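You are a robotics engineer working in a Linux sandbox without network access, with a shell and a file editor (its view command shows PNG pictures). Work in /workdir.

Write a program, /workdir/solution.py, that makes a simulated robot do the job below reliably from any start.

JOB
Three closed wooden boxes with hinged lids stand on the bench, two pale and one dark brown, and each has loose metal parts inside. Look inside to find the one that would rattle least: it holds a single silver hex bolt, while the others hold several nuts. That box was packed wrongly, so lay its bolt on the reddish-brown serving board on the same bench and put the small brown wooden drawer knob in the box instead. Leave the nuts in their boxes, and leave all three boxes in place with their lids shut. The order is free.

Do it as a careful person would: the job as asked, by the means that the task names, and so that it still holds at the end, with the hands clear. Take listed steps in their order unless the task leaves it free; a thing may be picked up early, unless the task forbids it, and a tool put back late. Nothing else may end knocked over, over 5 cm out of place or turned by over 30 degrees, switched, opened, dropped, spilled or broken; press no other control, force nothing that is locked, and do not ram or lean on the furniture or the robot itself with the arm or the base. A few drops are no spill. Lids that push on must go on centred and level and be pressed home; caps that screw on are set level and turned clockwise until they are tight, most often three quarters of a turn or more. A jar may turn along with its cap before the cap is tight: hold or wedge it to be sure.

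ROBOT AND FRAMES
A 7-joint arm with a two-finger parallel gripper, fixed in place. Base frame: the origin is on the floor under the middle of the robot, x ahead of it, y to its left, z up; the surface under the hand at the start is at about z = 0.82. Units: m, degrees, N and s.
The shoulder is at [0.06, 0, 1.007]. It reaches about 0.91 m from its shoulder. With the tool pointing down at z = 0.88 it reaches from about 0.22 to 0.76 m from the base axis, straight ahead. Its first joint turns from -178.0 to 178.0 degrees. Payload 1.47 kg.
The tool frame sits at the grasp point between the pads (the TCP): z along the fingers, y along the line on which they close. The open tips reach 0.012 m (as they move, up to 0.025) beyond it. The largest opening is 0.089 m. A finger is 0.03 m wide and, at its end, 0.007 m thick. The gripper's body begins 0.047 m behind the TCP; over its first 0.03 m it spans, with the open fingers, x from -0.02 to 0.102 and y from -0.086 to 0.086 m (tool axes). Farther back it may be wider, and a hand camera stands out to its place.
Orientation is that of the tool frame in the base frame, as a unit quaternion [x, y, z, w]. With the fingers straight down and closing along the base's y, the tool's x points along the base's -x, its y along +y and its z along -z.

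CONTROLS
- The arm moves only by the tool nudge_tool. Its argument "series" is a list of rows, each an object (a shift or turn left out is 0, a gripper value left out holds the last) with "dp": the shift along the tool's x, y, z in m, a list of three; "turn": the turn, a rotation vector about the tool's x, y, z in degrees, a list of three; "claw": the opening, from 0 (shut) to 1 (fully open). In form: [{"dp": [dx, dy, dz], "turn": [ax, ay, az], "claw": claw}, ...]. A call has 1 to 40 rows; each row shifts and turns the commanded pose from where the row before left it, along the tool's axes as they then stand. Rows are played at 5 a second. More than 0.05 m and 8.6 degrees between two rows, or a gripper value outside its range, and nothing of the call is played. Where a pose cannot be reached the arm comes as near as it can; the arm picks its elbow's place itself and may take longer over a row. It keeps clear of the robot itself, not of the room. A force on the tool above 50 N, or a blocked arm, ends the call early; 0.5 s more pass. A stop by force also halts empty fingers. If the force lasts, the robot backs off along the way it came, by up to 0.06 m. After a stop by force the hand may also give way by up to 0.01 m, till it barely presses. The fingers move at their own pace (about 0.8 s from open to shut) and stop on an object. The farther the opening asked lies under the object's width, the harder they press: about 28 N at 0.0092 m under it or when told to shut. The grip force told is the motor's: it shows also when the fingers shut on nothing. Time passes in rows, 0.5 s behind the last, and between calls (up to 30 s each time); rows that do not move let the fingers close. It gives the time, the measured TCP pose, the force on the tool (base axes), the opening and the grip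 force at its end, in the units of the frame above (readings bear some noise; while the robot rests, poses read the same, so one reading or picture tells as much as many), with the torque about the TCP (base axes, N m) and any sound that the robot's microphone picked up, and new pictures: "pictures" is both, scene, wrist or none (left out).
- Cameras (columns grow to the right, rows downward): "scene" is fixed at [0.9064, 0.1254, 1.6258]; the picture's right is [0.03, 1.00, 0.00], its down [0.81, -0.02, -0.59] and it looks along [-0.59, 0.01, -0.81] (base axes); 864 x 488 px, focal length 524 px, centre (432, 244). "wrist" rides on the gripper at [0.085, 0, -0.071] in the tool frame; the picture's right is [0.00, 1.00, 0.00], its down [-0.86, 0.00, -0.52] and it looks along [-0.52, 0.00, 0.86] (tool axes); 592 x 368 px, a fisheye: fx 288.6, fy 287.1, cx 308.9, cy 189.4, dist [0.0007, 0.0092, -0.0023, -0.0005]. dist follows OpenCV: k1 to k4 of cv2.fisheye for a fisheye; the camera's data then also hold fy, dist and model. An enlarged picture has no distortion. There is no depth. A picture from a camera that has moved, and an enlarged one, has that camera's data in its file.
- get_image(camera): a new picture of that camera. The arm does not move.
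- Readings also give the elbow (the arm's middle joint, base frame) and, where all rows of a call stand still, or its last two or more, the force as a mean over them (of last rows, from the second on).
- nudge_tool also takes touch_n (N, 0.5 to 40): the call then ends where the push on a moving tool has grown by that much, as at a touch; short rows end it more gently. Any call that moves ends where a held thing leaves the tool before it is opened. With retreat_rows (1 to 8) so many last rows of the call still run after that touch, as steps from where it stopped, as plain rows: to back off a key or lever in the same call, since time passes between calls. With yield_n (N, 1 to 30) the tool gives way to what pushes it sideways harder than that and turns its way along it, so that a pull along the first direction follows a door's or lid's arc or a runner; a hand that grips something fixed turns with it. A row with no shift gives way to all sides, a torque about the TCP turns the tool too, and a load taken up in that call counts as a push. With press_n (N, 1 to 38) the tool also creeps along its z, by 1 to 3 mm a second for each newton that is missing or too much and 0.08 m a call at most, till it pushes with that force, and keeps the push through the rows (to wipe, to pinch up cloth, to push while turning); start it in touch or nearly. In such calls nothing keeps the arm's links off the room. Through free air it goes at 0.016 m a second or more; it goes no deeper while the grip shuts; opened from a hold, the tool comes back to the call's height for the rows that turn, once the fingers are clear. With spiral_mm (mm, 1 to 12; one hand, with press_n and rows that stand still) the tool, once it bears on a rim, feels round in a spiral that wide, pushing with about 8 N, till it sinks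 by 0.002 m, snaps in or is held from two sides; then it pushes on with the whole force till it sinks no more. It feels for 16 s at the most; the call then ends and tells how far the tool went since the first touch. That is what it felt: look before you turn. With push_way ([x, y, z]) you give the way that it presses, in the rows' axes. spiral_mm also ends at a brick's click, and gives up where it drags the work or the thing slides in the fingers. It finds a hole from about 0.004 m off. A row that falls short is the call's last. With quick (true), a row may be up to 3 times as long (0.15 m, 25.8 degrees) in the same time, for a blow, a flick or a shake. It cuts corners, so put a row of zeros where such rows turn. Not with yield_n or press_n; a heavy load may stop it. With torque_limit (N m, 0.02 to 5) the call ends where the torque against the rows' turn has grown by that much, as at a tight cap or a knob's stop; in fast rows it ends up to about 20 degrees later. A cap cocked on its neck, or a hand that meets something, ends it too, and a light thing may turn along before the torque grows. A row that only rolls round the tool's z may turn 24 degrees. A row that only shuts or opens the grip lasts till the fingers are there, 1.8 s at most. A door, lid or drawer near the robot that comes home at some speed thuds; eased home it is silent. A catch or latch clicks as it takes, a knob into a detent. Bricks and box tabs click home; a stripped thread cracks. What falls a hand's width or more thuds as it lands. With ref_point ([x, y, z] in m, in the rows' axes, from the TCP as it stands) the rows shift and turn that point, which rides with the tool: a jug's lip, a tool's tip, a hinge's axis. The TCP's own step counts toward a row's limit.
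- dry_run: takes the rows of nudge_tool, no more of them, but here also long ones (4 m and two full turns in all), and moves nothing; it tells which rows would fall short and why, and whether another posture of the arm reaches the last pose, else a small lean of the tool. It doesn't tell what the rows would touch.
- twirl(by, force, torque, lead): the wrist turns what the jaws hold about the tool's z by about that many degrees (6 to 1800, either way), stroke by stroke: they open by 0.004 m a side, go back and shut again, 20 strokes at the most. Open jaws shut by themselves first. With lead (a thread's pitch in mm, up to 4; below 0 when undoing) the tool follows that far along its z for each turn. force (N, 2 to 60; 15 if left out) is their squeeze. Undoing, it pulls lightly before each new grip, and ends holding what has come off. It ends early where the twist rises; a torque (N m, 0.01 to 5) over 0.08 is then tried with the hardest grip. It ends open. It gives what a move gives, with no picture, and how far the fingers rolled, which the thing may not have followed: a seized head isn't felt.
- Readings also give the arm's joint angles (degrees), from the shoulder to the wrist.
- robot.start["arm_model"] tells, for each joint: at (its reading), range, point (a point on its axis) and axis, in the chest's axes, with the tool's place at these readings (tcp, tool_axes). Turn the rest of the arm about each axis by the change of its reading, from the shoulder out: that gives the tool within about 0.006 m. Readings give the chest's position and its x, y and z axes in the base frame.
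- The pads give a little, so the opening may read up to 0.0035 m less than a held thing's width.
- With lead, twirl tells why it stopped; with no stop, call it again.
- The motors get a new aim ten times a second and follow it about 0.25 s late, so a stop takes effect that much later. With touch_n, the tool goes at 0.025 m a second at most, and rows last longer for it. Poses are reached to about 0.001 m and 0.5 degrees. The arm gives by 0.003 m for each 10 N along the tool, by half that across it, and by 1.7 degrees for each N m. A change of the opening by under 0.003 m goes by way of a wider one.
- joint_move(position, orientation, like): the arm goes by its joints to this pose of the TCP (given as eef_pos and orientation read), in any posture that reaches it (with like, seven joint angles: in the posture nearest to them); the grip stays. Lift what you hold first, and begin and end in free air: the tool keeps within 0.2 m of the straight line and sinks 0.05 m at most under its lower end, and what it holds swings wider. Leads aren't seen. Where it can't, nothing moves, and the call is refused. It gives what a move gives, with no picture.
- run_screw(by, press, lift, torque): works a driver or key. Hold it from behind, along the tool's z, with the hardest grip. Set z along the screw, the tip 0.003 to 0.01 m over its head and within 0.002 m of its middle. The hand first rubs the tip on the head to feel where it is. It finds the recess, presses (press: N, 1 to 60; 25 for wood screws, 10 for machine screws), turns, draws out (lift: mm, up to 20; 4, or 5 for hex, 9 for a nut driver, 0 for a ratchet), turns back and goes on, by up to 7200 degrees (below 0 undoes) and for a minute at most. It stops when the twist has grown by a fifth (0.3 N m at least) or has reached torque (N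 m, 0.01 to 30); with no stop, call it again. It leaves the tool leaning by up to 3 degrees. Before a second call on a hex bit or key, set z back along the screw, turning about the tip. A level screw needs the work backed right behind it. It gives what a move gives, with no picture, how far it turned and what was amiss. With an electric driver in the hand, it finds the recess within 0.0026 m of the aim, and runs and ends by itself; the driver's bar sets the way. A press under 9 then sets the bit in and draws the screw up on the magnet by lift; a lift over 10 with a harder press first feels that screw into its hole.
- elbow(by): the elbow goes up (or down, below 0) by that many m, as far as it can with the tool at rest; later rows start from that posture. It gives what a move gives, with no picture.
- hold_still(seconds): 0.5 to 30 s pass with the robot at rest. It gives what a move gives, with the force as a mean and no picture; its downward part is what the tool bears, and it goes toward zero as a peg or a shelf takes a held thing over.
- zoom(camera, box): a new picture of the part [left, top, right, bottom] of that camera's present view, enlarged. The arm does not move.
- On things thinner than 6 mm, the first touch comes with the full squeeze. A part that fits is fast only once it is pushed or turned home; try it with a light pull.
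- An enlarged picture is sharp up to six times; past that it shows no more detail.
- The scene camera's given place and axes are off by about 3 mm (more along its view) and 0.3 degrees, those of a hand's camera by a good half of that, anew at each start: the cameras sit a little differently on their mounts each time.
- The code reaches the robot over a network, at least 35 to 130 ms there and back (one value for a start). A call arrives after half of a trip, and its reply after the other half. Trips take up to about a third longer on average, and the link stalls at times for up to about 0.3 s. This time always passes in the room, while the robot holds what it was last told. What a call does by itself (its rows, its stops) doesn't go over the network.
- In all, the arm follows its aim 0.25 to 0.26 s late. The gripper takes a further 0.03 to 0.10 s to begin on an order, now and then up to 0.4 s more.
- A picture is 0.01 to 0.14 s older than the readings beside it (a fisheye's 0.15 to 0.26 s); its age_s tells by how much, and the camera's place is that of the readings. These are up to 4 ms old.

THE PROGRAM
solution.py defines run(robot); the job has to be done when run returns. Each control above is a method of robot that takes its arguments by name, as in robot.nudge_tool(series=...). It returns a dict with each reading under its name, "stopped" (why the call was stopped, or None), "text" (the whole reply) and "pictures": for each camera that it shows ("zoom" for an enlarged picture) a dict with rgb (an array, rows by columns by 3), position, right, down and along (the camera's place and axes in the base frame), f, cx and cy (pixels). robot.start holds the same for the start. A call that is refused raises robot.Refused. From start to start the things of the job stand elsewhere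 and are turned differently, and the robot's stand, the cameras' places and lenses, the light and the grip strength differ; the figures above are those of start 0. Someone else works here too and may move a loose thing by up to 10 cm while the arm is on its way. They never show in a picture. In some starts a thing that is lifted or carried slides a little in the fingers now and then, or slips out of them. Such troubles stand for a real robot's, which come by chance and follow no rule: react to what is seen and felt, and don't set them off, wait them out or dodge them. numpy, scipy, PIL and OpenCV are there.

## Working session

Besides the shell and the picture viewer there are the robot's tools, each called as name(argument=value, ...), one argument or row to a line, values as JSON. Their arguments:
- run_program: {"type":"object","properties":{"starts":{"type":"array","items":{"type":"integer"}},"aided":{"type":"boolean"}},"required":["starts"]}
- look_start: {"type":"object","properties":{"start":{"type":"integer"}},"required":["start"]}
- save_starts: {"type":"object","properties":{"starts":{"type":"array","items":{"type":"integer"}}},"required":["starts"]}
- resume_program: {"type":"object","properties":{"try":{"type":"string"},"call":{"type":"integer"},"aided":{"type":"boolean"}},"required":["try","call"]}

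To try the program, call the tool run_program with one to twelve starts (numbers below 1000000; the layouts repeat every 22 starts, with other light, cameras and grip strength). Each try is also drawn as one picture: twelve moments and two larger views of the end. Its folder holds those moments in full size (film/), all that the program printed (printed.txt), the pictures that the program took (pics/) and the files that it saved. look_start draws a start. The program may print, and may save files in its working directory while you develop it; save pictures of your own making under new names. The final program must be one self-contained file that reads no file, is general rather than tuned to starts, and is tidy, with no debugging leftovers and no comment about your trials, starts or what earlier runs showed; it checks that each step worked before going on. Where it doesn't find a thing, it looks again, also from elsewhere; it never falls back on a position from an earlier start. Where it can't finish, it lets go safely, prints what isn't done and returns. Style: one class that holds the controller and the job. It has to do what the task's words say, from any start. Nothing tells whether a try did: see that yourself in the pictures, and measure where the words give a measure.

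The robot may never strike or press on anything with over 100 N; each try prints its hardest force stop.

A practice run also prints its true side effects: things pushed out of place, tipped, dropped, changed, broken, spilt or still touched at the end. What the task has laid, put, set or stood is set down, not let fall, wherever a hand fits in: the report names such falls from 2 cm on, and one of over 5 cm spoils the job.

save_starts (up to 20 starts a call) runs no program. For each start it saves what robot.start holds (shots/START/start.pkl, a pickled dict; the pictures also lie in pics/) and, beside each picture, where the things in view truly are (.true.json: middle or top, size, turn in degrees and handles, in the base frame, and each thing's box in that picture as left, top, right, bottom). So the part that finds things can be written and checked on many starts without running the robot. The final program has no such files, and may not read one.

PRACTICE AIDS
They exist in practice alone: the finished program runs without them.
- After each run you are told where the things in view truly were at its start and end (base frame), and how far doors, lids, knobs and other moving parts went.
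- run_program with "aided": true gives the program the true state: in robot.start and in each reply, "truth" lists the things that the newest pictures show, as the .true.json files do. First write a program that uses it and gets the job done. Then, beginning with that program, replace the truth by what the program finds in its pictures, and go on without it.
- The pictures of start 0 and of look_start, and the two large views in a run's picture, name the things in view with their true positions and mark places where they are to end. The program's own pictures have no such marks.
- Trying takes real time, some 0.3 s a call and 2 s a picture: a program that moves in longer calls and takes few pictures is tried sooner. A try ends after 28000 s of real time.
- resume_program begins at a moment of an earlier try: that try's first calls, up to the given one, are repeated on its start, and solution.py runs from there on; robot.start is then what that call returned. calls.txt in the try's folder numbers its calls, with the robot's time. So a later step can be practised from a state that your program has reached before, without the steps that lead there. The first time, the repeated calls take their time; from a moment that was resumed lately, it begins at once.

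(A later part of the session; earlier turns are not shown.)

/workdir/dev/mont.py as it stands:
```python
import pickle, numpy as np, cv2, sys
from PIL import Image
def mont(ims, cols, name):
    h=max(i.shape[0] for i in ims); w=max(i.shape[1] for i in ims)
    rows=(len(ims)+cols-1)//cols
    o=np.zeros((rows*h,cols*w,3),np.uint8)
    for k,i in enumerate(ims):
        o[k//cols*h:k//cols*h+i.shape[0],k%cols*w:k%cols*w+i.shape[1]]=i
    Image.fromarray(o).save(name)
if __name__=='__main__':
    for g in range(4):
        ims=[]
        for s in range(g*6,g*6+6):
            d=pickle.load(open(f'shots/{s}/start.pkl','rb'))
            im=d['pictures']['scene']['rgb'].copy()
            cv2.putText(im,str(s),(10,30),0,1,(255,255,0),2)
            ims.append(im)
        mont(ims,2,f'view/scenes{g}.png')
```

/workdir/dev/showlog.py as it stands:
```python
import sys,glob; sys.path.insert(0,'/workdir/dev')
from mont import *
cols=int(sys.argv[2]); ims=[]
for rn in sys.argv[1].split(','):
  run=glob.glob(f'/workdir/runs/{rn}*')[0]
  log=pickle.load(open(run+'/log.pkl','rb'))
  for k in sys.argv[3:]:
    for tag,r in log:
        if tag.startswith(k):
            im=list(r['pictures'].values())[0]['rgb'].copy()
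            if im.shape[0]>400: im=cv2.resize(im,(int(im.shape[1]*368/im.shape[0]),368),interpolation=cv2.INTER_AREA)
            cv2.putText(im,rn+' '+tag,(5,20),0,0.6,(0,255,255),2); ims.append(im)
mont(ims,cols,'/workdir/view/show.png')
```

run_program(
  starts=[1,2,4],
  aided=true,
)

```text
start 1: the program ran to its end; ended at 105 s after 68 calls; force stops 0; side effects: none; picture: runs/008_start1/film.png
truly, at the start (base frame, m): hinged box lid middle [0.468, 0.32, 0.886], turned to -0.0 degrees (shut 0.0, open 100.0); serving board middle [0.584, 0.089, 0.828], turned -105.0 degrees; drawer knob middle [0.596, 0.276, 0.837], turned -116.0 degrees
truly, at the end (base frame, m): hinged box lid middle [0.466, 0.319, 0.886], turned to -0.0 degrees (shut 0.0, open 100.0); serving board middle [0.584, 0.089, 0.828], turned -105.0 degrees; drawer knob middle [0.596, 0.276, 0.837], turned -116.0 degrees; hinged box lid middle [0.67, 0.491, 0.886], turned to -0.0 degrees (shut 0.0, open 100.0); hinged box lid middle [0.468, 0.54, 0.886], turned to -0.0 degrees (shut 0.0, open 100.0); hinged box middle [0.671, 0.491, 0.85], turned -89.0 degrees; hex nut middle [0.671, 0.491, 0.832], turned -89.0 degrees; hinged box middle [0.469, 0.54, 0.85], turned -90.0 degrees; hex nut middle [0.671, 0.521, 0.832], turned -89.0 degrees; hex nut middle [0.672, 0.461, 0.832], turned -89.0 degrees; hinged box middle [0.468, 0.319, 0.85], turned -90.0 degrees
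truly, parts that move: hinged box lid turns from 0 (shut) to 100 (open) degrees: -0 at the start, -0 to -0 on the way, -0 at the end; hinged box lid turns from 0 (shut) to 100 (open) degrees: -0 at the start, -0 to -0 on the way, -0 at the end; hinged box lid turns from 0 (shut) to 100 (open) degrees: -0 at the start, -0 to -0 on the way, -0 at the end; hinged box lid turns from 0 (shut) to 100 (open) degrees: -0 at the start, -0 to -0 on the way, -0 at the end; third bench vice jaw slides from 0 (shut) to 60 (open) mm: 6 at the start, 6 to 6 on the way, 6 at the end; third bench vice handle turns from 0 (shut) to 5400 (open) degrees: 540 at the start, 540 to 540 on the way, 540 at the end; hinged box lid turns from 0 (shut) to 100 (open) degrees: 97.4 at the start, 97.2 to 97.4 on the way, 97.2 at the end; hinged box lid turns from 0 (shut) to 100 (open) degrees: 97.1 at the start, 97.1 to 97.1 on the way, 97.1 at the end
RES box0 [0.47 0.32] ang 97.2 drift [3. 0. 0.] [('hex bolt', [-2.0, 0.0], -88.0)] thud None -0.0 [-2. -1.  0.]
RES box1 [0.47 0.54] ang 97.0 drift [ 4. -1.  0.] [('hex nut', [-0.0, 0.0], -90.0), ('hex nut', [-0.0, -30.0], -90.0), ('hex nut', [-0.0, 30.0], -90.0)] None None -0.0 [-1. -1.  0.]
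RES box2 [0.67 0.49] ang 96.8 drift [3. 0. 0.] [('hex nut', [0.0, 0.0], -90.0), ('hex nut', [0.0, 30.0], -90.0), ('hex nut', [0.0, -30.0], -90.0)] None None -0.0 [1. 1. 0.]

start 2: the program ran to its end; ended at 107 s after 68 calls; force stops 0; side effects: none; picture: runs/008_start2/film.png
truly, at the start (base frame, m): hinged box lid middle [0.419, 0.27, 0.886], turned to -0.0 degrees (shut 0.0, open 100.0); serving board middle [0.489, 0.084, 0.828], turned -72.0 degrees; drawer knob middle [0.68, 0.05, 0.837], turned -28.0 degrees; third bench vice jaw middle [0.296, -0.06, 0.788], slid to 0.006 (shut 0.0, open 0.06); serving board middle [0.533, -0.16, 0.828], turned -71.0 degrees
truly, at the end (base frame, m): hinged box lid middle [0.418, 0.27, 0.886], turned to -0.0 degrees (shut 0.0, open 100.0); serving board middle [0.489, 0.084, 0.828], turned -72.0 degrees; drawer knob middle [0.68, 0.05, 0.837], turned -28.0 degrees; hinged box lid middle [0.618, 0.441, 0.886], turned to -0.0 degrees (shut 0.0, open 100.0); hinged box lid middle [0.417, 0.489, 0.886], turned to -0.0 degrees (shut 0.0, open 100.0); hinged box middle [0.62, 0.441, 0.85], turned -90.0 degrees; hinged box middle [0.419, 0.489, 0.85], turned -90.0 degrees; hex nut middle [0.62, 0.441, 0.832], turned -90.0 degrees; hex nut middle [0.619, 0.411, 0.832], turned -90.0 degrees; hex nut middle [0.62, 0.471, 0.832], turned -90.0 degrees; hinged box middle [0.419, 0.27, 0.85], turned -90.0 degrees
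truly, parts that move: hinged box lid turns from 0 (shut) to 100 (open) degrees: -0 at the start, -0 to -0 on the way, -0 at the end; third bench vice jaw slides from 0 (shut) to 60 (open) mm: 6 at the start, 6 to 6 on the way, 6 at the end; hinged box lid turns from 0 (shut) to 100 (open) degrees: -0 at the start, -0 to -0 on the way, -0 at the end; hinged box lid turns from 0 (shut) to 100 (open) degrees: -0 at the start, -0 to -0 on the way, 0 at the end; hinged box lid turns from 0 (shut) to 100 (open) degrees: -0 at the start, -0 to -0 on the way, -0 at the end; third bench vice handle turns from 0 (shut) to 5400 (open) degrees: 540 at the start, 540 to 540 on the way, 540 at the end; hinged box lid turns from 0 (shut) to 100 (open) degrees: 96.7 at the start, 96.7 to 96.8 on the way, 96.8 at the end; hinged box lid turns from 0 (shut) to 100 (open) degrees: 96.6 at the start, 96.6 to 96.6 on the way, 96.6 at the end
RES box0 [0.42 0.27] ang 96.8 drift [2. 0. 0.] [('hex bolt', [-2.0, 0.0], -88.0)] None None -0.0 [-1.  0.  0.]
RES box1 [0.42 0.49] ang 96.9 drift [ 2. -1.  0.] [('hex nut', [0.0, 0.0], -90.0), ('hex nut', [0.0, 30.0], -90.0), ('hex nut', [0.0, -30.0], -90.0)] None None -0.0 [-1. -1.  0.]
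RES box2 [0.62 0.44] ang 96.9 drift [1. 0. 0.] [('hex nut', [1.0, 0.0], -90.0), ('hex nut', [-0.0, -30.0], -90.0), ('hex nut', [1.0, 30.0], -90.0)] thud None -0.0 [0. 0. 0.]

start 4: the program ran to its end; ended at 107 s after 68 calls; force stops 0; side effects: none; picture: runs/008_start4/film.png
truly, at the start (base frame, m): hinged box lid middle [0.518, 0.27, 0.886], turned to -0.0 degrees (shut 0.0, open 100.0); serving board middle [0.619, 0.056, 0.828], turned 94.0 degrees; drawer knob middle [0.791, 0.281, 0.837], turned 140.0 degrees; hinged box middle [0.52, 0.27, 0.85], turned -90.0 degrees; hinged box lid middle [0.518, 0.49, 0.886], turned to -0.0 degrees (shut 0.0, open 100.0)
truly, at the end (base frame, m): hinged box lid middle [0.522, 0.268, 0.886], turned to -0.0 degrees (shut 0.0, open 100.0); serving board middle [0.619, 0.056, 0.828], turned 94.0 degrees; drawer knob middle [0.791, 0.281, 0.837], turned 140.0 degrees; hinged box lid middle [0.718, 0.44, 0.886], turned to -0.0 degrees (shut 0.0, open 100.0); hinged box lid middle [0.516, 0.493, 0.886], turned to -0.0 degrees (shut 0.0, open 100.0); hinged box middle [0.719, 0.44, 0.85], turned -90.0 degrees; hex nut middle [0.719, 0.44, 0.832], turned -90.0 degrees; hinged box middle [0.518, 0.493, 0.85], turned -90.0 degrees; hex nut middle [0.719, 0.41, 0.832], turned -90.0 degrees; hex nut middle [0.72, 0.47, 0.832], turned -90.0 degrees; hinged box middle [0.523, 0.268, 0.85], turned -90.0 degrees
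truly, parts that move: hinged box lid turns from 0 (shut) to 100 (open) degrees: -0 at the start, -0 to -0 on the way, -0 at the end; hinged box lid turns from 0 (shut) to 100 (open) degrees: -0 at the start, -0 to -0 on the way, -0 at the end; hinged box lid turns from 0 (shut) to 100 (open) degrees: -0 at the start, -0 to -0 on the way, -0 at the end; third bench vice jaw slides from 0 (shut) to 60 (open) mm: 6 at the start, 6 to 6 on the way, 6 at the end; third bench vice handle turns from 0 (shut) to 5400 (open) degrees: 540 at the start, 540 to 540 on the way, 540 at the end; hinged box lid turns from 0 (shut) to 100 (open) degrees: 96.3 at the start, 96.1 to 96.3 on the way, 96.1 at the end; hinged box lid turns from 0 (shut) to 100 (open) degrees: 96 at the start, 96 to 96 on the way, 96 at the end; hinged box lid turns from 0 (shut) to 100 (open) degrees: -0 at the start, -0 to -0 on the way, -0 at the end
RES box0 [0.52 0.27] ang 96.1 drift [ 4. -2.  0.] [('hex bolt', [-2.0, 0.0], -89.0)] thud None -0.0 [ 3. -2.  0.]
RES box1 [0.52 0.49] ang 97.6 drift [4. 0. 0.] [('hex nut', [0.0, 0.0], -90.0), ('hex nut', [0.0, -30.0], -90.0), ('hex nut', [0.0, 30.0], -90.0)] None None -0.0 [-2.  2.  0.]
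RES box2 [0.72 0.44] ang 94.9 drift [ 3. -1.  0.] [('hex nut', [-0.0, -1.0], -89.0), ('hex nut', [-1.0, 29.0], -89.0), ('hex nut', [-0.0, -31.0], -89.0)] None None -0.0 [-1.  0.  0.]
```

run_program(
  starts=[25,27,9,10,33,35,18,41],
  aided=true,
)

```text
start 25: the program ran to its end; ended at 108 s after 68 calls; force stops 0; side effects: none; picture: runs/009_start25/film.png
truly, at the start (base frame, m): hinged box lid middle [0.419, 0.27, 0.886], turned to -0.0 degrees (shut 0.0, open 100.0); serving board middle [0.574, 0.086, 0.828], turned 80.0 degrees; drawer knob middle [0.537, 0.306, 0.837], turned 13.0 degrees; serving board middle [0.533, -0.16, 0.828], turned -71.0 degrees; third bench vice jaw middle [0.296, -0.06, 0.788], slid to 0.006 (shut 0.0, open 0.06)
truly, at the end (base frame, m): hinged box lid middle [0.422, 0.27, 0.886], turned to -0.0 degrees (shut 0.0, open 100.0); serving board middle [0.574, 0.086, 0.828], turned 80.0 degrees; drawer knob middle [0.537, 0.306, 0.837], turned 13.0 degrees; hinged box lid middle [0.611, 0.442, 0.886], turned to -0.0 degrees (shut 0.0, open 100.0); hinged box lid middle [0.422, 0.489, 0.886], turned to -0.0 degrees (shut 0.0, open 100.0); hinged box middle [0.613, 0.442, 0.85], turned -90.0 degrees; hinged box middle [0.424, 0.489, 0.85], turned -90.0 degrees; hex nut middle [0.613, 0.442, 0.832], turned -90.0 degrees; hex nut middle [0.613, 0.412, 0.832], turned -90.0 degrees; hex nut middle [0.613, 0.472, 0.832], turned -90.0 degrees; hinged box middle [0.424, 0.27, 0.85], turned -90.0 degrees
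truly, parts that move: hinged box lid turns from 0 (shut) to 100 (open) degrees: -0 at the start, -0 to -0 on the way, -0 at the end; third bench vice jaw slides from 0 (shut) to 60 (open) mm: 6 at the start, 6 to 6 on the way, 6 at the end; hinged box lid turns from 0 (shut) to 100 (open) degrees: -0 at the start, -0 to -0 on the way, -0 at the end; hinged box lid turns from 0 (shut) to 100 (open) degrees: -0 at the start, -0 to -0 on the way, -0 at the end; hinged box lid turns from 0 (shut) to 100 (open) degrees: -0 at the start, -0 to 96.5 on the way, 96.5 at the end; third bench vice handle turns from 0 (shut) to 5400 (open) degrees: 540 at the start, 540 to 540 on the way, 540 at the end; hinged box lid turns from 0 (shut) to 100 (open) degrees: 96.1 at the start, 95.9 to 96.1 on the way, 95.9 at the end; hinged box lid turns from 0 (shut) to 100 (open) degrees: 95.8 at the start, 95.8 to 95.8 on the way, 95.8 at the end
RES box0 [0.42 0.27] ang 95.9 drift [5. 2. 0.] [('hex bolt', [-2.0, -1.0], -88.0)] None None -0.0 [4. 0. 0.]
RES box1 [0.42 0.49] ang 100.0 drift [ 8. -1.  0.] [('hex nut', [-1.0, 0.0], -90.0), ('hex nut', [-1.0, 30.0], -90.0), ('hex nut', [-1.0, -30.0], -90.0)] thud None -0.0 [4. 0. 0.]
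RES box2 [0.62 0.44] ang 96.7 drift [0. 1. 0.] [('hex nut', [-1.0, 0.0], -89.0), ('hex nut', [-1.0, 30.0], -89.0), ('hex nut', [-0.0, -30.0], -89.0)] None None -0.0 [-7.  2.  0.]

start 27: the program ran to its end; ended at 108 s after 68 calls; force stops 0; side effects: none; picture: runs/009_start27/film.png
truly, at the start (base frame, m): hinged box lid middle [0.419, 0.27, 0.886], turned to -0.0 degrees (shut 0.0, open 100.0); serving board middle [0.547, 0.041, 0.828], turned -92.0 degrees; drawer knob middle [0.512, 0.292, 0.837], turned 166.0 degrees; hinged box middle [0.42, 0.27, 0.85], turned -90.0 degrees; serving board middle [0.533, -0.16, 0.828], turned -71.0 degrees; third bench vice jaw middle [0.296, -0.06, 0.788], slid to 0.006 (shut 0.0, open 0.06); third bench vice handle middle [0.248, -0.06, 0.78], turned to 540.0 degrees (shut 0.0, open 5400.0)
truly, at the end (base frame, m): hinged box lid middle [0.417, 0.27, 0.886], turned to -0.0 degrees (shut 0.0, open 100.0); serving board middle [0.547, 0.041, 0.828], turned -92.0 degrees; drawer knob middle [0.512, 0.292, 0.837], turned 166.0 degrees; hinged box lid middle [0.618, 0.441, 0.886], turned to -0.0 degrees (shut 0.0, open 100.0); hinged box lid middle [0.419, 0.487, 0.886], turned to -0.0 degrees (shut 0.0, open 100.0); hinged box middle [0.62, 0.441, 0.85], turned -90.0 degrees; hinged box middle [0.421, 0.487, 0.85], turned -90.0 degrees; hex nut middle [0.62, 0.441, 0.832], turned -90.0 degrees; hex nut middle [0.619, 0.411, 0.832], turned -90.0 degrees; hex nut middle [0.62, 0.471, 0.832], turned -90.0 degrees; hinged box middle [0.418, 0.27, 0.85], turned -90.0 degrees
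truly, parts that move: hinged box lid turns from 0 (shut) to 100 (open) degrees: -0 at the start, -0 to -0 on the way, -0 at the end; third bench vice jaw slides from 0 (shut) to 60 (open) mm: 6 at the start, 6 to 6 on the way, 6 at the end; third bench vice handle turns from 0 (shut) to 5400 (open) degrees: 540 at the start, 540 to 540 on the way, 540 at the end; hinged box lid turns from 0 (shut) to 100 (open) degrees: -0 at the start, -0 to -0 on the way, -0 at the end; hinged box lid turns from 0 (shut) to 100 (open) degrees: -0 at the start, -0 to -0 on the way, -0 at the end; hinged box lid turns from 0 (shut) to 100 (open) degrees: -0 at the start, -0 to -0 on the way, -0 at the end; hinged box lid turns from 0 (shut) to 100 (open) degrees: 96.1 at the start, 96 to 96.1 on the way, 96 at the end; hinged box lid turns from 0 (shut) to 100 (open) degrees: -0 at the start, -0 to -0 on the way, -0 at the end
RES box0 [0.42 0.27] ang 96.0 drift [ 3. -1.  0.] [('hex bolt', [-2.0, -1.0], -88.0)] None None -0.0 [-2.  0.  0.]
RES box1 [0.42 0.49] ang 97.9 drift [ 2. -2.  0.] [('hex nut', [0.0, 0.0], -90.0), ('hex nut', [0.0, 30.0], -90.0), ('hex nut', [-1.0, -30.0], -90.0)] None None -0.0 [ 1. -3.  0.]
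RES box2 [0.62 0.44] ang 96.1 drift [2. 1. 0.] [('hex nut', [-1.0, 1.0], -91.0), ('hex nut', [-1.0, -29.0], -91.0), ('hex nut', [-0.0, 31.0], -91.0)] None None -0.0 [0. 1. 0.]

start 9: the program ran to its end; ended at 107 s after 68 calls; force stops 0; side effects: none; picture: runs/009_start9/film.png
truly, at the start (base frame, m): hinged box lid middle [0.519, 0.27, 0.886], turned to -0.0 degrees (shut 0.0, open 100.0); serving board middle [0.685, 0.046, 0.828], turned 90.0 degrees; drawer knob middle [0.671, 0.305, 0.837], turned -29.0 degrees; hinged box lid middle [0.519, 0.49, 0.886], turned to -0.0 degrees (shut 0.0, open 100.0); hinged box middle [0.52, 0.49, 0.85], turned -90.0 degrees
truly, at the end (base frame, m): hinged box lid middle [0.517, 0.27, 0.886], turned to -0.0 degrees (shut 0.0, open 100.0); serving board middle [0.685, 0.046, 0.828], turned 90.0 degrees; drawer knob middle [0.671, 0.305, 0.837], turned -29.0 degrees; hinged box lid middle [0.719, 0.438, 0.886], turned to -0.0 degrees (shut 0.0, open 100.0); hinged box lid middle [0.516, 0.49, 0.886], turned to -0.0 degrees (shut 0.0, open 100.0); hinged box middle [0.721, 0.438, 0.85], turned -90.0 degrees; hinged box middle [0.517, 0.49, 0.85], turned -90.0 degrees; hex nut middle [0.721, 0.438, 0.832], turned -90.0 degrees; hex nut middle [0.721, 0.408, 0.832], turned -90.0 degrees; hex nut middle [0.721, 0.468, 0.832], turned -90.0 degrees; hinged box middle [0.519, 0.27, 0.85], turned -90.0 degrees
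truly, parts that move: hinged box lid turns from 0 (shut) to 100 (open) degrees: -0 at the start, -0 to -0 on the way, -0 at the end; hinged box lid turns from 0 (shut) to 100 (open) degrees: -0 at the start, -0 to -0 on the way, -0 at the end; hinged box lid turns from 0 (shut) to 100 (open) degrees: -0 at the start, -0 to -0 on the way, -0 at the end; third bench vice jaw slides from 0 (shut) to 60 (open) mm: 6 at the start, 6 to 6 on the way, 6 at the end; third bench vice handle turns from 0 (shut) to 5400 (open) degrees: 540 at the start, 540 to 540 on the way, 540 at the end; hinged box lid turns from 0 (shut) to 100 (open) degrees: 98.1 at the start, 98.1 to 98.1 on the way, 98.1 at the end; hinged box lid turns from 0 (shut) to 100 (open) degrees: -0 at the start, -0 to -0 on the way, -0 at the end; hinged box lid turns from 0 (shut) to 100 (open) degrees: 97.3 at the start, 97.3 to 97.3 on the way, 97.3 at the end
RES box0 [0.52 0.27] ang 98.1 drift [1. 0. 0.] [('hex bolt', [-2.0, -1.0], -89.0)] None None -0.0 [-1.  0.  0.]
RES box1 [0.52 0.49] ang 97.3 drift [1. 0. 0.] [('hex nut', [0.0, -1.0], -90.0), ('hex nut', [0.0, 29.0], -90.0), ('hex nut', [0.0, -31.0], -90.0)] None None -0.0 [-3.  0.  0.]
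RES box2 [0.72 0.44] ang 95.9 drift [ 1. -2.  0.] [('hex nut', [-0.0, 0.0], -90.0), ('hex nut', [-0.0, 30.0], -90.0), ('hex nut', [-0.0, -30.0], -90.0)] None None -0.0 [ 1. -2.  0.]

start 10: the program ran to its end; ended at 109 s after 68 calls; force stops 0; side effects: none; picture: runs/009_start10/film.png
truly, at the start (base frame, m): hinged box lid middle [0.469, 0.22, 0.886], turned to -0.0 degrees (shut 0.0, open 100.0); serving board middle [0.632, 0.01, 0.828], turned -105.0 degrees; drawer knob middle [0.593, 0.174, 0.837], turned -63.0 degrees; hinged box lid middle [0.469, 0.44, 0.886], turned to -0.0 degrees (shut 0.0, open 100.0); hinged box middle [0.47, 0.44, 0.85], turned -90.0 degrees; hinged box middle [0.47, 0.22, 0.85], turned -90.0 degrees
truly, at the end (base frame, m): hinged box lid middle [0.472, 0.22, 0.886], turned to -0.0 degrees (shut 0.0, open 100.0); serving board middle [0.632, 0.01, 0.828], turned -105.0 degrees; drawer knob middle [0.593, 0.174, 0.837], turned -63.0 degrees; hinged box lid middle [0.667, 0.39, 0.886], turned to -0.0 degrees (shut 0.0, open 100.0); hinged box lid middle [0.471, 0.441, 0.886], turned to -0.0 degrees (shut 0.0, open 100.0); hinged box middle [0.669, 0.39, 0.85], turned -90.0 degrees; hinged box middle [0.473, 0.441, 0.85], turned -90.0 degrees; hex nut middle [0.669, 0.39, 0.832], turned -90.0 degrees; hex nut middle [0.669, 0.36, 0.832], turned -90.0 degrees; hex nut middle [0.669, 0.42, 0.832], turned -90.0 degrees; hinged box middle [0.473, 0.22, 0.85], turned -90.0 degrees
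truly, parts that move: hinged box lid turns from 0 (shut) to 100 (open) degrees: -0 at the start, -0 to -0 on the way, -0 at the end; hinged box lid turns from 0 (shut) to 100 (open) degrees: -0 at the start, -0 to -0 on the way, -0 at the end; hinged box lid turns from 0 (shut) to 100 (open) degrees: -0 at the start, -0 to -0 on the way, -0 at the end; third bench vice jaw slides from 0 (shut) to 60 (open) mm: 6 at the start, 6 to 6 on the way, 6 at the end; third bench vice handle turns from 0 (shut) to 5400 (open) degrees: 540 at the start, 540 to 540 on the way, 540 at the end; hinged box lid turns from 0 (shut) to 100 (open) degrees: 95.6 at the start, 95.6 to 95.6 on the way, 95.6 at the end; hinged box lid turns from 0 (shut) to 100 (open) degrees: 95.5 at the start, 95.5 to 95.5 on the way, 95.5 at the end; hinged box lid turns from 0 (shut) to 100 (open) degrees: -0 at the start, -0 to -0 on the way, -0 at the end
RES box0 [0.47 0.22] ang 95.6 drift [ 6. -1.  0.] [('hex bolt', [-3.0, 0.0], -89.0)] None None -0.0 [3. 0. 0.]
RES box1 [0.47 0.44] ang 96.5 drift [ 3. -1.  0.] [('hex nut', [-0.0, 0.0], -90.0), ('hex nut', [-0.0, 31.0], -90.0), ('hex nut', [-0.0, -30.0], -90.0)] thud None -0.0 [3. 0. 0.]
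RES box2 [0.67 0.39] ang 95.0 drift [2. 1. 0.] [('hex nut', [0.0, 0.0], -91.0), ('hex nut', [0.0, -30.0], -91.0), ('hex nut', [0.0, 30.0], -91.0)] thud None -0.0 [-1.  0.  0.]

start 33: the program ran to its end; ended at 116 s after 68 calls; force stops 0; side effects: none; picture: runs/009_start33/film.png
truly, at the start (base frame, m): hinged box lid middle [0.469, 0.27, 0.886], turned to -0.0 degrees (shut 0.0, open 100.0); serving board middle [0.66, 0.08, 0.828], turned 77.0 degrees; drawer knob middle [0.618, 0.281, 0.837], turned -60.0 degrees; third bench vice jaw middle [0.346, -0.06, 0.788], slid to 0.006 (shut 0.0, open 0.06); third bench vice handle middle [0.298, -0.06, 0.78], turned to 540.0 degrees (shut 0.0, open 5400.0); hinged box middle [0.47, 0.27, 0.85], turned -90.0 degrees; serving board middle [0.583, -0.16, 0.828], turned -71.0 degrees
truly, at the end (base frame, m): hinged box lid middle [0.463, 0.27, 0.886], turned to -0.0 degrees (shut 0.0, open 100.0); serving board middle [0.66, 0.08, 0.828], turned 77.0 degrees; drawer knob middle [0.618, 0.281, 0.837], turned -60.0 degrees; hinged box lid middle [0.666, 0.439, 0.886], turned to -0.0 degrees (shut 0.0, open 100.0); hinged box lid middle [0.469, 0.492, 0.886], turned to -0.0 degrees (shut 0.0, open 100.0); hinged box middle [0.668, 0.439, 0.85], turned -90.0 degrees; hinged box middle [0.471, 0.492, 0.85], turned -90.0 degrees; hex nut middle [0.668, 0.439, 0.832], turned -90.0 degrees; hex nut middle [0.668, 0.469, 0.832], turned -90.0 degrees; hex nut middle [0.668, 0.409, 0.832], turned -90.0 degrees; hinged box middle [0.465, 0.27, 0.85], turned -90.0 degrees
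truly, parts that move: hinged box lid turns from 0 (shut) to 100 (open) degrees: -0 at the start, -0 to -0 on the way, -0 at the end; third bench vice jaw slides from 0 (shut) to 60 (open) mm: 6 at the start, 6 to 6 on the way, 6 at the end; third bench vice handle turns from 0 (shut) to 5400 (open) degrees: 540 at the start, 540 to 540 on the way, 540 at the end; hinged box lid turns from 0 (shut) to 100 (open) degrees: -0 at the start, -0 to 97.2 on the way, 97.1 at the end; hinged box lid turns from 0 (shut) to 100 (open) degrees: -0 at the start, -0 to -0 on the way, -0 at the end; hinged box lid turns from 0 (shut) to 100 (open) degrees: -0 at the start, -0 to -0 on the way, -0 at the end; hinged box lid turns from 0 (shut) to 100 (open) degrees: -0 at the start, -0 to -0 on the way, -0 at the end; hinged box lid turns from 0 (shut) to 100 (open) degrees: 96.1 at the start, 96 to 96.1 on the way, 96 at the end
RES box0 [0.47 0.27] ang 97.2 drift [0. 0. 0.] [('hex bolt', [-2.0, 0.0], -89.0)] None None -0.0 [-5.  0.  0.]
RES box1 [0.47 0.49] ang 96.0 drift [4. 1. 0.] [('hex nut', [-0.0, 0.0], -90.0), ('hex nut', [-0.0, -30.0], -90.0), ('hex nut', [-0.0, 30.0], -90.0)] thud None -0.0 [1. 2. 0.]
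RES box2 [0.67 0.44] ang 95.5 drift [ 1. -1.  0.] [('hex nut', [0.0, 0.0], -90.0), ('hex nut', [0.0, 30.0], -90.0), ('hex nut', [0.0, -30.0], -90.0)] thud None -0.0 [-2. -1.  0.]

start 35: the program ran to its end; ended at 114 s after 68 calls; force stops 0; side effects: none; picture: runs/009_start35/film.png
truly, at the start (base frame, m): hinged box lid middle [0.419, 0.32, 0.886], turned to -0.0 degrees (shut 0.0, open 100.0); serving board middle [0.522, 0.117, 0.828], turned -75.0 degrees; drawer knob middle [0.552, 0.245, 0.837], turned 140.0 degrees; third bench vice jaw middle [0.296, -0.01, 0.788], slid to 0.006 (shut 0.0, open 0.06); hinged box middle [0.42, 0.32, 0.85], turned -90.0 degrees; serving board middle [0.533, -0.11, 0.828], turned -71.0 degrees; third bench vice handle middle [0.248, -0.01, 0.78], turned to 540.0 degrees (shut 0.0, open 5400.0)
truly, at the end (base frame, m): hinged box lid middle [0.419, 0.321, 0.886], turned to -0.0 degrees (shut 0.0, open 100.0); serving board middle [0.522, 0.117, 0.828], turned -75.0 degrees; drawer knob middle [0.552, 0.245, 0.837], turned 140.0 degrees; hinged box lid middle [0.621, 0.488, 0.886], turned to -0.0 degrees (shut 0.0, open 100.0); hinged box lid middle [0.418, 0.54, 0.886], turned to -0.0 degrees (shut 0.0, open 100.0); hinged box middle [0.622, 0.488, 0.85], turned -90.0 degrees; hex nut middle [0.622, 0.488, 0.832], turned -90.0 degrees; hinged box middle [0.42, 0.54, 0.85], turned -90.0 degrees; hex nut middle [0.622, 0.518, 0.832], turned -90.0 degrees; hex nut middle [0.622, 0.458, 0.832], turned -90.0 degrees; hinged box middle [0.42, 0.321, 0.85], turned -90.0 degrees
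truly, parts that move: hinged box lid turns from 0 (shut) to 100 (open) degrees: -0 at the start, -0 to -0 on the way, -0 at the end; third bench vice jaw slides from 0 (shut) to 60 (open) mm: 6 at the start, 6 to 6 on the way, 6 at the end; third bench vice handle turns from 0 (shut) to 5400 (open) degrees: 540 at the start, 540 to 540 on the way, 540 at the end; hinged box lid turns from 0 (shut) to 100 (open) degrees: -0 at the start, -0 to -0 on the way, -0 at the end; hinged box lid turns from 0 (shut) to 100 (open) degrees: -0 at the start, -0 to -0 on the way, -0 at the end; hinged box lid turns from 0 (shut) to 100 (open) degrees: -0 at the start, -0 to -0 on the way, -0 at the end; hinged box lid turns from 0 (shut) to 100 (open) degrees: 97.1 at the start, 97.1 to 97.1 on the way, 97.1 at the end; hinged box lid turns from 0 (shut) to 100 (open) degrees: 97.2 at the start, 97.2 to 97.2 on the way, 97.2 at the end
RES box0 [0.42 0.32] ang 97.1 drift [2. 0. 0.] [('hex bolt', [-2.0, -1.0], -89.0)] None None -0.0 [0. 1. 0.]
RES box1 [0.42 0.54] ang 96.4 drift [ 5. -1.  0.] [('hex nut', [0.0, 0.0], -90.0), ('hex nut', [0.0, 30.0], -90.0), ('hex nut', [0.0, -30.0], -90.0)] None None -0.0 [0. 0. 0.]
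RES box2 [0.62 0.49] ang 94.6 drift [ 5. -1.  0.] [('hex nut', [-0.0, 0.0], -90.0), ('hex nut', [-0.0, 30.0], -90.0), ('hex nut', [-1.0, -30.0], -90.0)] None None -0.0 [ 2. -2.  0.]

start 18: the program ran to its end; ended at 115 s after 68 calls; force stops 0; side effects: none; picture: runs/009_start18/film.png
truly, at the start (base frame, m): hinged box lid middle [0.419, 0.27, 0.886], turned to -0.0 degrees (shut 0.0, open 100.0); serving board middle [0.621, 0.153, 0.828], turned 8.0 degrees; drawer knob middle [0.529, 0.389, 0.837], turned 21.0 degrees; serving board middle [0.533, -0.16, 0.828], turned -71.0 degrees; third bench vice jaw middle [0.296, -0.06, 0.788], slid to 0.006 (shut 0.0, open 0.06); third bench vice handle middle [0.248, -0.06, 0.78], turned to 540.0 degrees (shut 0.0, open 5400.0)
truly, at the end (base frame, m): hinged box lid middle [0.418, 0.269, 0.886], turned to -0.0 degrees (shut 0.0, open 100.0); serving board middle [0.621, 0.153, 0.828], turned 8.0 degrees; drawer knob middle [0.529, 0.389, 0.837], turned 21.0 degrees; hinged box lid middle [0.616, 0.441, 0.886], turned to -0.0 degrees (shut 0.0, open 100.0); hinged box lid middle [0.419, 0.49, 0.886], turned to -0.0 degrees (shut 0.0, open 100.0); hinged box middle [0.617, 0.441, 0.85], turned -90.0 degrees; hex nut middle [0.617, 0.441, 0.832], turned -90.0 degrees; hinged box middle [0.42, 0.49, 0.85], turned -90.0 degrees; hex nut middle [0.618, 0.411, 0.832], turned -90.0 degrees; hex nut middle [0.617, 0.471, 0.832], turned -90.0 degrees; hinged box middle [0.419, 0.269, 0.85], turned -90.0 degrees
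truly, parts that move: hinged box lid turns from 0 (shut) to 100 (open) degrees: -0 at the start, -0 to -0 on the way, -0 at the end; third bench vice jaw slides from 0 (shut) to 60 (open) mm: 6 at the start, 6 to 6 on the way, 6 at the end; third bench vice handle turns from 0 (shut) to 5400 (open) degrees: 540 at the start, 540 to 540 on the way, 540 at the end; hinged box lid turns from 0 (shut) to 100 (open) degrees: -0 at the start, -0 to -0 on the way, -0 at the end; hinged box lid turns from 0 (shut) to 100 (open) degrees: -0 at the start, -0 to -0 on the way, -0 at the end; hinged box lid turns from 0 (shut) to 100 (open) degrees: -0 at the start, -0 to -0 on the way, -0 at the end; hinged box lid turns from 0 (shut) to 100 (open) degrees: 96.4 at the start, 96.3 to 96.5 on the way, 96.3 at the end; hinged box lid turns from 0 (shut) to 100 (open) degrees: -0 at the start, -0 to -0 on the way, -0 at the end
RES box0 [0.42 0.27] ang 96.5 drift [ 2. -1.  0.] [('hex bolt', [-3.0, 0.0], -89.0)] thud None -0.0 [-1. -2.  0.]
RES box1 [0.42 0.49] ang 96.0 drift [3. 0. 0.] [('hex nut', [0.0, 0.0], -90.0), ('hex nut', [0.0, -30.0], -90.0), ('hex nut', [0.0, 30.0], -90.0)] thud None -0.0 [0. 0. 0.]
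RES box2 [0.62 0.44] ang 96.4 drift [1. 1. 0.] [('hex nut', [-0.0, 1.0], -91.0), ('hex nut', [-1.0, -29.0], -91.0), ('hex nut', [-0.0, 31.0], -91.0)] thud None -0.0 [-3.  1.  0.]

start 41: the program ran to its end; ended at 107 s after 68 calls; force stops 0; side effects: none; picture: runs/009_start41/film.png
truly, at the start (base frame, m): hinged box lid middle [0.469, 0.22, 0.886], turned to -0.0 degrees (shut 0.0, open 100.0); serving board middle [0.483, 0.026, 0.828], turned 98.0 degrees; drawer knob middle [0.69, 0.129, 0.837], turned 127.0 degrees; third bench vice jaw middle [0.346, -0.11, 0.788], slid to 0.006 (shut 0.0, open 0.06); third bench vice handle middle [0.298, -0.11, 0.78], turned to 540.0 degrees (shut 0.0, open 5400.0); serving board middle [0.583, -0.21, 0.828], turned -71.0 degrees
truly, at the end (base frame, m): hinged box lid middle [0.471, 0.22, 0.886], turned to -0.0 degrees (shut 0.0, open 100.0); serving board middle [0.483, 0.026, 0.828], turned 98.0 degrees; drawer knob middle [0.69, 0.129, 0.837], turned 127.0 degrees; hinged box lid middle [0.667, 0.389, 0.886], turned to -0.0 degrees (shut 0.0, open 100.0); hinged box lid middle [0.47, 0.44, 0.886], turned to -0.0 degrees (shut 0.0, open 100.0); hinged box middle [0.669, 0.389, 0.85], turned -90.0 degrees; hinged box middle [0.472, 0.44, 0.85], turned -90.0 degrees; hex nut middle [0.669, 0.389, 0.832], turned -90.0 degrees; hex nut middle [0.669, 0.419, 0.832], turned -90.0 degrees; hex nut middle [0.669, 0.359, 0.832], turned -90.0 degrees; hinged box middle [0.472, 0.22, 0.85], turned -90.0 degrees
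truly, parts that move: hinged box lid turns from 0 (shut) to 100 (open) degrees: -0 at the start, -0 to -0 on the way, -0 at the end; third bench vice jaw slides from 0 (shut) to 60 (open) mm: 6 at the start, 6 to 6 on the way, 6 at the end; third bench vice handle turns from 0 (shut) to 5400 (open) degrees: 540 at the start, 540 to 540 on the way, 540 at the end; hinged box lid turns from 0 (shut) to 100 (open) degrees: -0 at the start, -0 to -0 on the way, -0 at the end; hinged box lid turns from 0 (shut) to 100 (open) degrees: -0 at the start, -0 to -0 on the way, -0 at the end; hinged box lid turns from 0 (shut) to 100 (open) degrees: -0 at the start, -0 to -0 on the way, -0 at the end; hinged box lid turns from 0 (shut) to 100 (open) degrees: 97.3 at the start, 97.3 to 97.3 on the way, 97.3 at the end; hinged box lid turns from 0 (shut) to 100 (open) degrees: 97.2 at the start, 97.2 to 97.2 on the way, 97.2 at the end
RES box0 [0.47 0.22] ang 97.3 drift [ 3. -1.  0.] [('hex bolt', [-2.0, -1.0], -89.0)] None None -0.0 [2. 0. 0.]
RES box1 [0.47 0.44] ang 95.3 drift [2. 0. 0.] [('hex nut', [-0.0, 0.0], -90.0), ('hex nut', [-0.0, 30.0], -90.0), ('hex nut', [-0.0, -30.0], -90.0)] None None -0.0 [2. 0. 0.]
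RES box2 [0.67 0.39] ang 95.9 drift [ 2. -1.  0.] [('hex nut', [0.0, -1.0], -89.0), ('hex nut', [0.0, 29.0], -89.0), ('hex nut', [0.0, -31.0], -90.0)] thud None -0.0 [-1. -1.  0.]
```

```bash
cd /workdir
python3 dev/showlog.py 008_start1,008_start2,008_start4,009_start25,009_start27,009_start9,009_start10,009_start33,009_start35,009_start18,009_start41 3 surveyA
```

```text
(no output)
```

View /workdir/view/show.png

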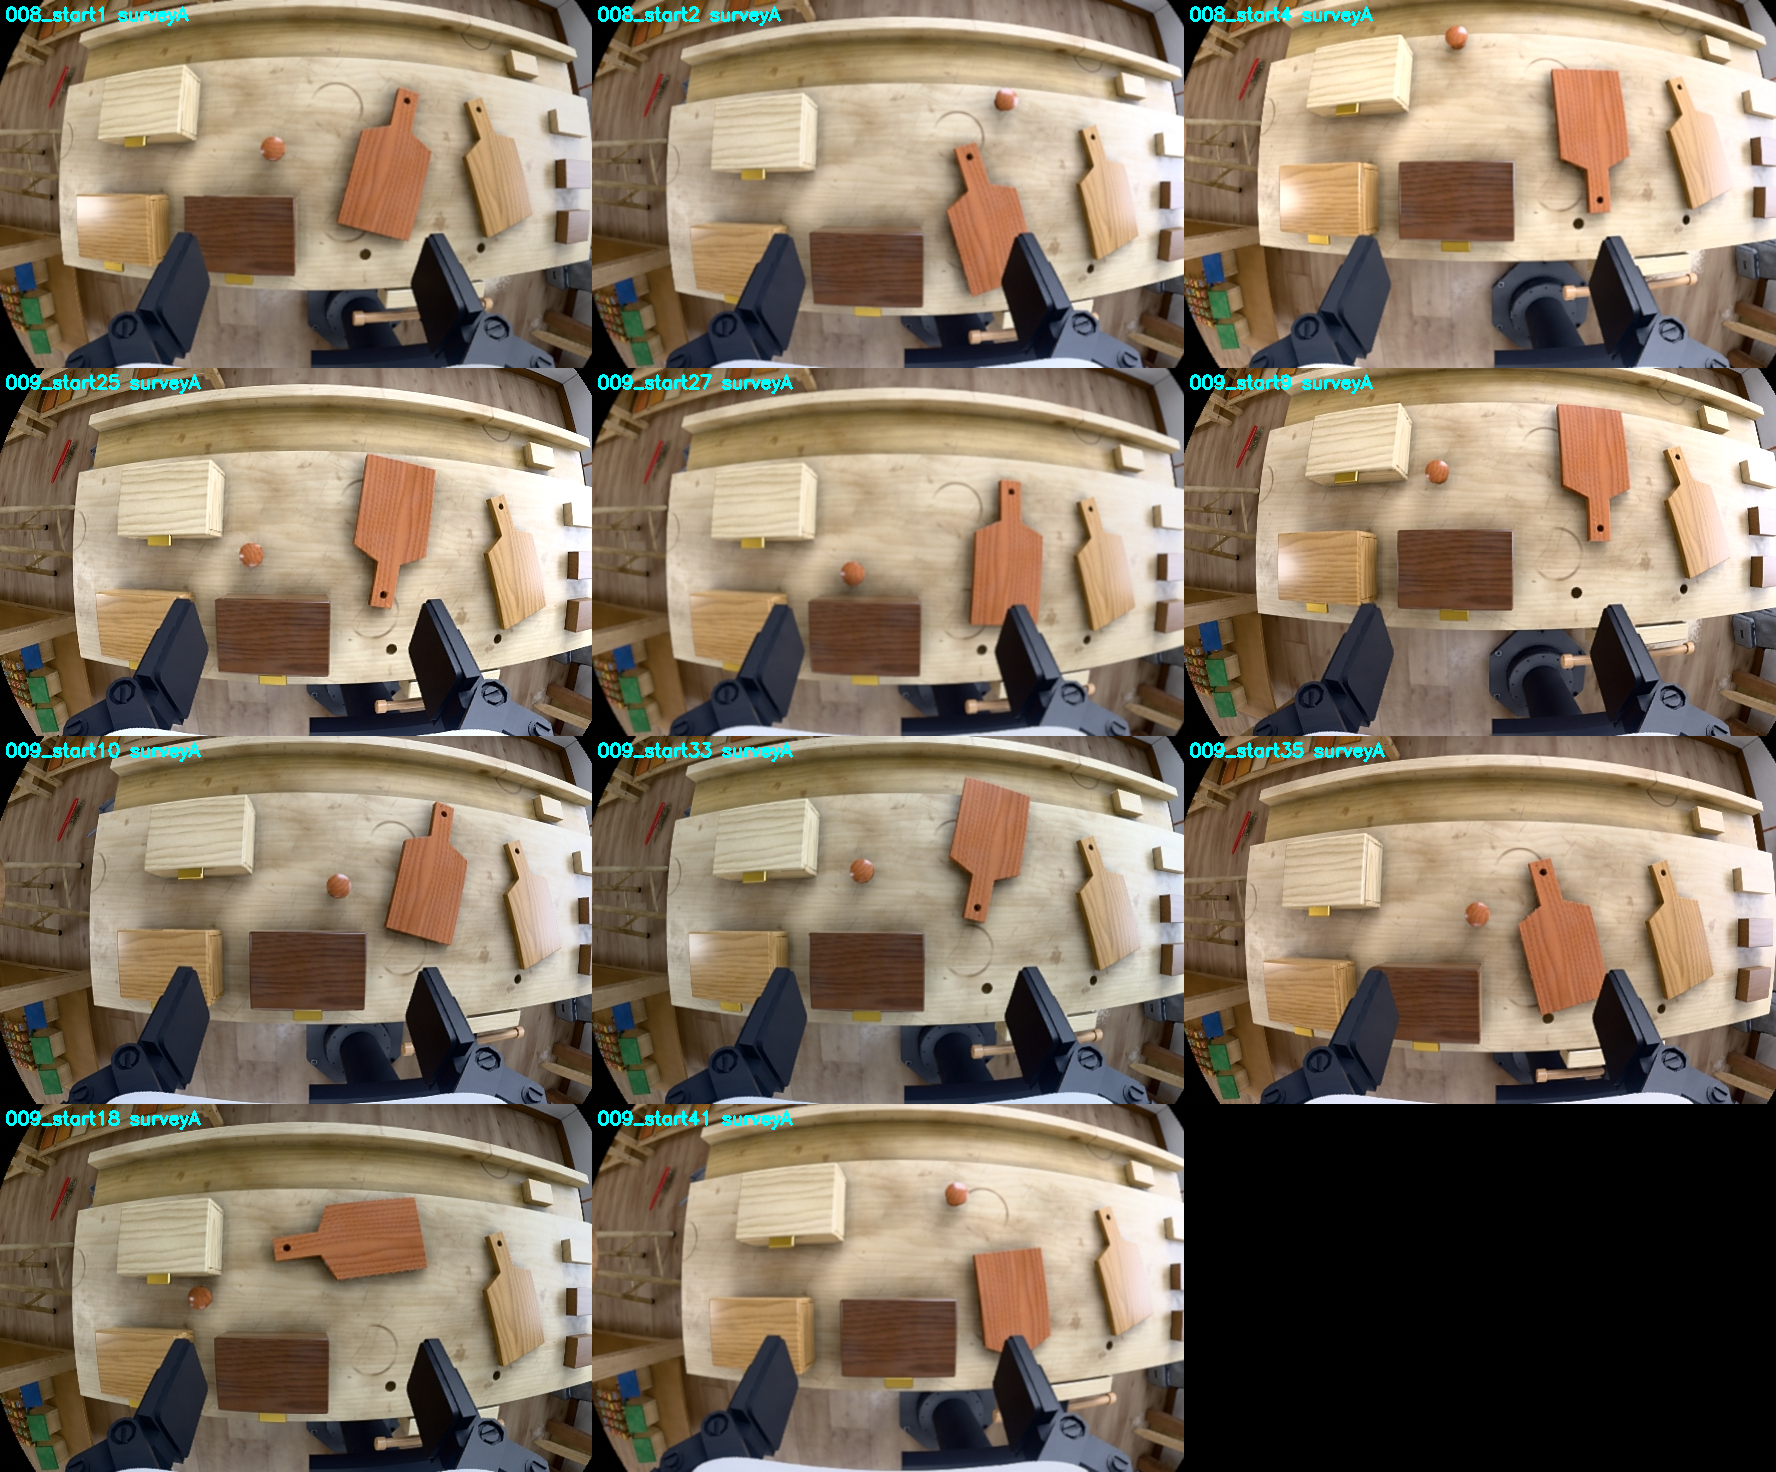

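```bash
cd /workdir; cat > dev/data.py <<'E'
import glob,pickle,numpy as np,cv2
np.set_printoptions(precision=3,suppress=True,linewidth=170)
def runs(pat='00[89]_*'):
    for d in sorted(glob.glob('/workdir/runs/'+pat)):
        try: yield d.split('/')[-1],dict(pickle.load(open(d+'/log.pkl','rb')))
        except FileNotFoundError: pass
def pic(r): return list(r['pictures'].values())[0]
def project(c,P):
    v=np.asarray(P,float)-c['position']; x,y,z=v@c['right'],v@c['down'],v@c['along']
    if c.get('model')=='fisheye':
        r=np.maximum(np.hypot(x,y),1e-9); t=np.arctan2(r,z); k=c['dist']
        s=t*(1+k[0]*t**2+k[1]*t**4+k[2]*t**6+k[3]*t**8)/r
    else: s=1/np.maximum(z,1e-6)
    return np.stack([c['cx']+c['f']*x*s,c['cy']+c.get('fy',c['f'])*y*s],-1)
E
cat > dev/t2.py <<'E'
import sys; sys.path.insert(0,'/workdir/dev')
from data import *
import collections
S=collections.defaultdict(list)
for n,L in runs():
  for tag in ('surveyA','surveyB'):
    r=L[tag]; c=pic(r); im=cv2.GaussianBlur(c['rgb'].astype('f4'),(0,0),1)+4
    def at(P):
        u=np.round(project(c,P)).astype(int).reshape(-1,2); return np.median(im[u[:,1].clip(0,367),u[:,0].clip(0,591)],0)
    X,Y=np.meshgrid(np.arange(0.42,0.75,0.01),np.arange(-0.1,0.5,0.01))
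    ref=at(np.stack([X,Y,X*0+0.82],-1))
    def f(v): v=np.log(v/ref); return [v[0]-v[1],v[1]-v[2],v[1]]
    S[tag,'ref'].append([np.log(ref[0]/ref[1]),np.log(ref[1]/ref[2]),np.log(ref[1])])
    lids=sorted([t for t in r['truth'] if t['name']=='hinged box lid'],key=lambda t:t['centre'][0]*2+t['centre'][1])
    for k,t in enumerate(lids):
        S[tag,f'tab{k}'].append(f(at(np.array(t['handles'][0])+[0,0,0.003])))
        S[tag,f'lid{k}'].append(f(at(np.array(t['centre'])+[0.02,0.01,0.006])))
    for t in r['truth']:
        if 'knob' in t['name']: S[tag,'knob'].append(f(at(np.array(t['centre'])+[0,0,0.012])))
        if 'board' in t['name']: S[tag,'board' if t['centre'][1]>-0.05 else 'oakboard'].append(f(at(np.array(t['centre'])+[0,0,0.008])))
for k,v in sorted(S.items()):
    v=np.array(v); print(k,len(v),'min',v.min(0),'med',np.median(v,0),'max',v.max(0))
E
python3 dev/t2.py; python3 dev/showlog.py 008_start4,009_start27,009_start18 4 surveyB hov0 hov2 zknobN
```

```text
('surveyA', 'board') 11 min [ 0.223  0.149 -0.376] med [ 0.307  0.174 -0.307] max [ 0.351  0.277 -0.201]
('surveyA', 'knob') 11 min [ 0.261  0.195 -0.602] med [ 0.356  0.277 -0.392] max [ 0.409  0.479 -0.248]
('surveyA', 'lid0') 11 min [ 0.212  0.264 -1.089] med [ 0.312  0.33  -1.026] max [ 0.344  0.384 -0.901]
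('surveyA', 'lid1') 11 min [-0.018 -0.071 -0.302] med [ 0.106  0.233 -0.181] max [0.139 0.263 0.203]
('surveyA', 'lid2') 11 min [-0.155 -0.059  0.145] med [-0.065 -0.043  0.242] max [-0.028 -0.028  0.329]
('surveyA', 'ref') 11 min [0.1   0.154 4.957] med [0.144 0.186 5.103] max [0.227 0.221 5.214]
('surveyA', 'tab0') 11 min [-0.052  0.461 -0.353] med [ 0.025  0.641 -0.107] max [0.063 1.015 0.038]
('surveyA', 'tab1') 11 min [-0.338 -0.491 -1.209] med [ 0.01   0.523 -0.159] max [0.095 0.681 0.108]
('surveyA', 'tab2') 11 min [-0.001  0.591 -0.422] med [ 0.052  0.89  -0.234] max [0.102 1.227 0.038]
('surveyB', 'board') 11 min [ 0.04  -0.13  -0.412] med [ 0.231  0.038 -0.229] max [0.352 0.236 0.185]
('surveyB', 'knob') 11 min [-0.101 -0.236 -0.725] med [ 0.266  0.16  -0.38 ] max [0.435 0.575 0.168]
('surveyB', 'lid0') 11 min [ 0.176  0.112 -1.215] med [ 0.295  0.268 -1.091] max [ 0.354  0.394 -0.831]
('surveyB', 'lid1') 11 min [-0.011  0.2   -0.373] med [ 0.128  0.352 -0.266] max [ 0.18   0.378 -0.029]
('surveyB', 'lid2') 11 min [-0.174 -0.073  0.079] med [-0.049  0.011  0.142] max [-0.003  0.057  0.325]
('surveyB', 'ref') 11 min [0.075 0.092 4.939] med [0.139 0.147 5.142] max [0.253 0.244 5.279]
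('surveyB', 'tab0') 11 min [-0.082  0.59  -0.421] med [ 0.046  0.878 -0.376] max [ 0.1    1.083 -0.066]
('surveyB', 'tab1') 11 min [-0.047  0.576 -0.295] med [ 0.051  0.921 -0.235] max [0.113 1.122 0.09 ]
('surveyB', 'tab2') 11 min [-0.066  0.816 -0.651] med [ 0.098  1.254 -0.571] max [ 0.14   1.571 -0.226]
```

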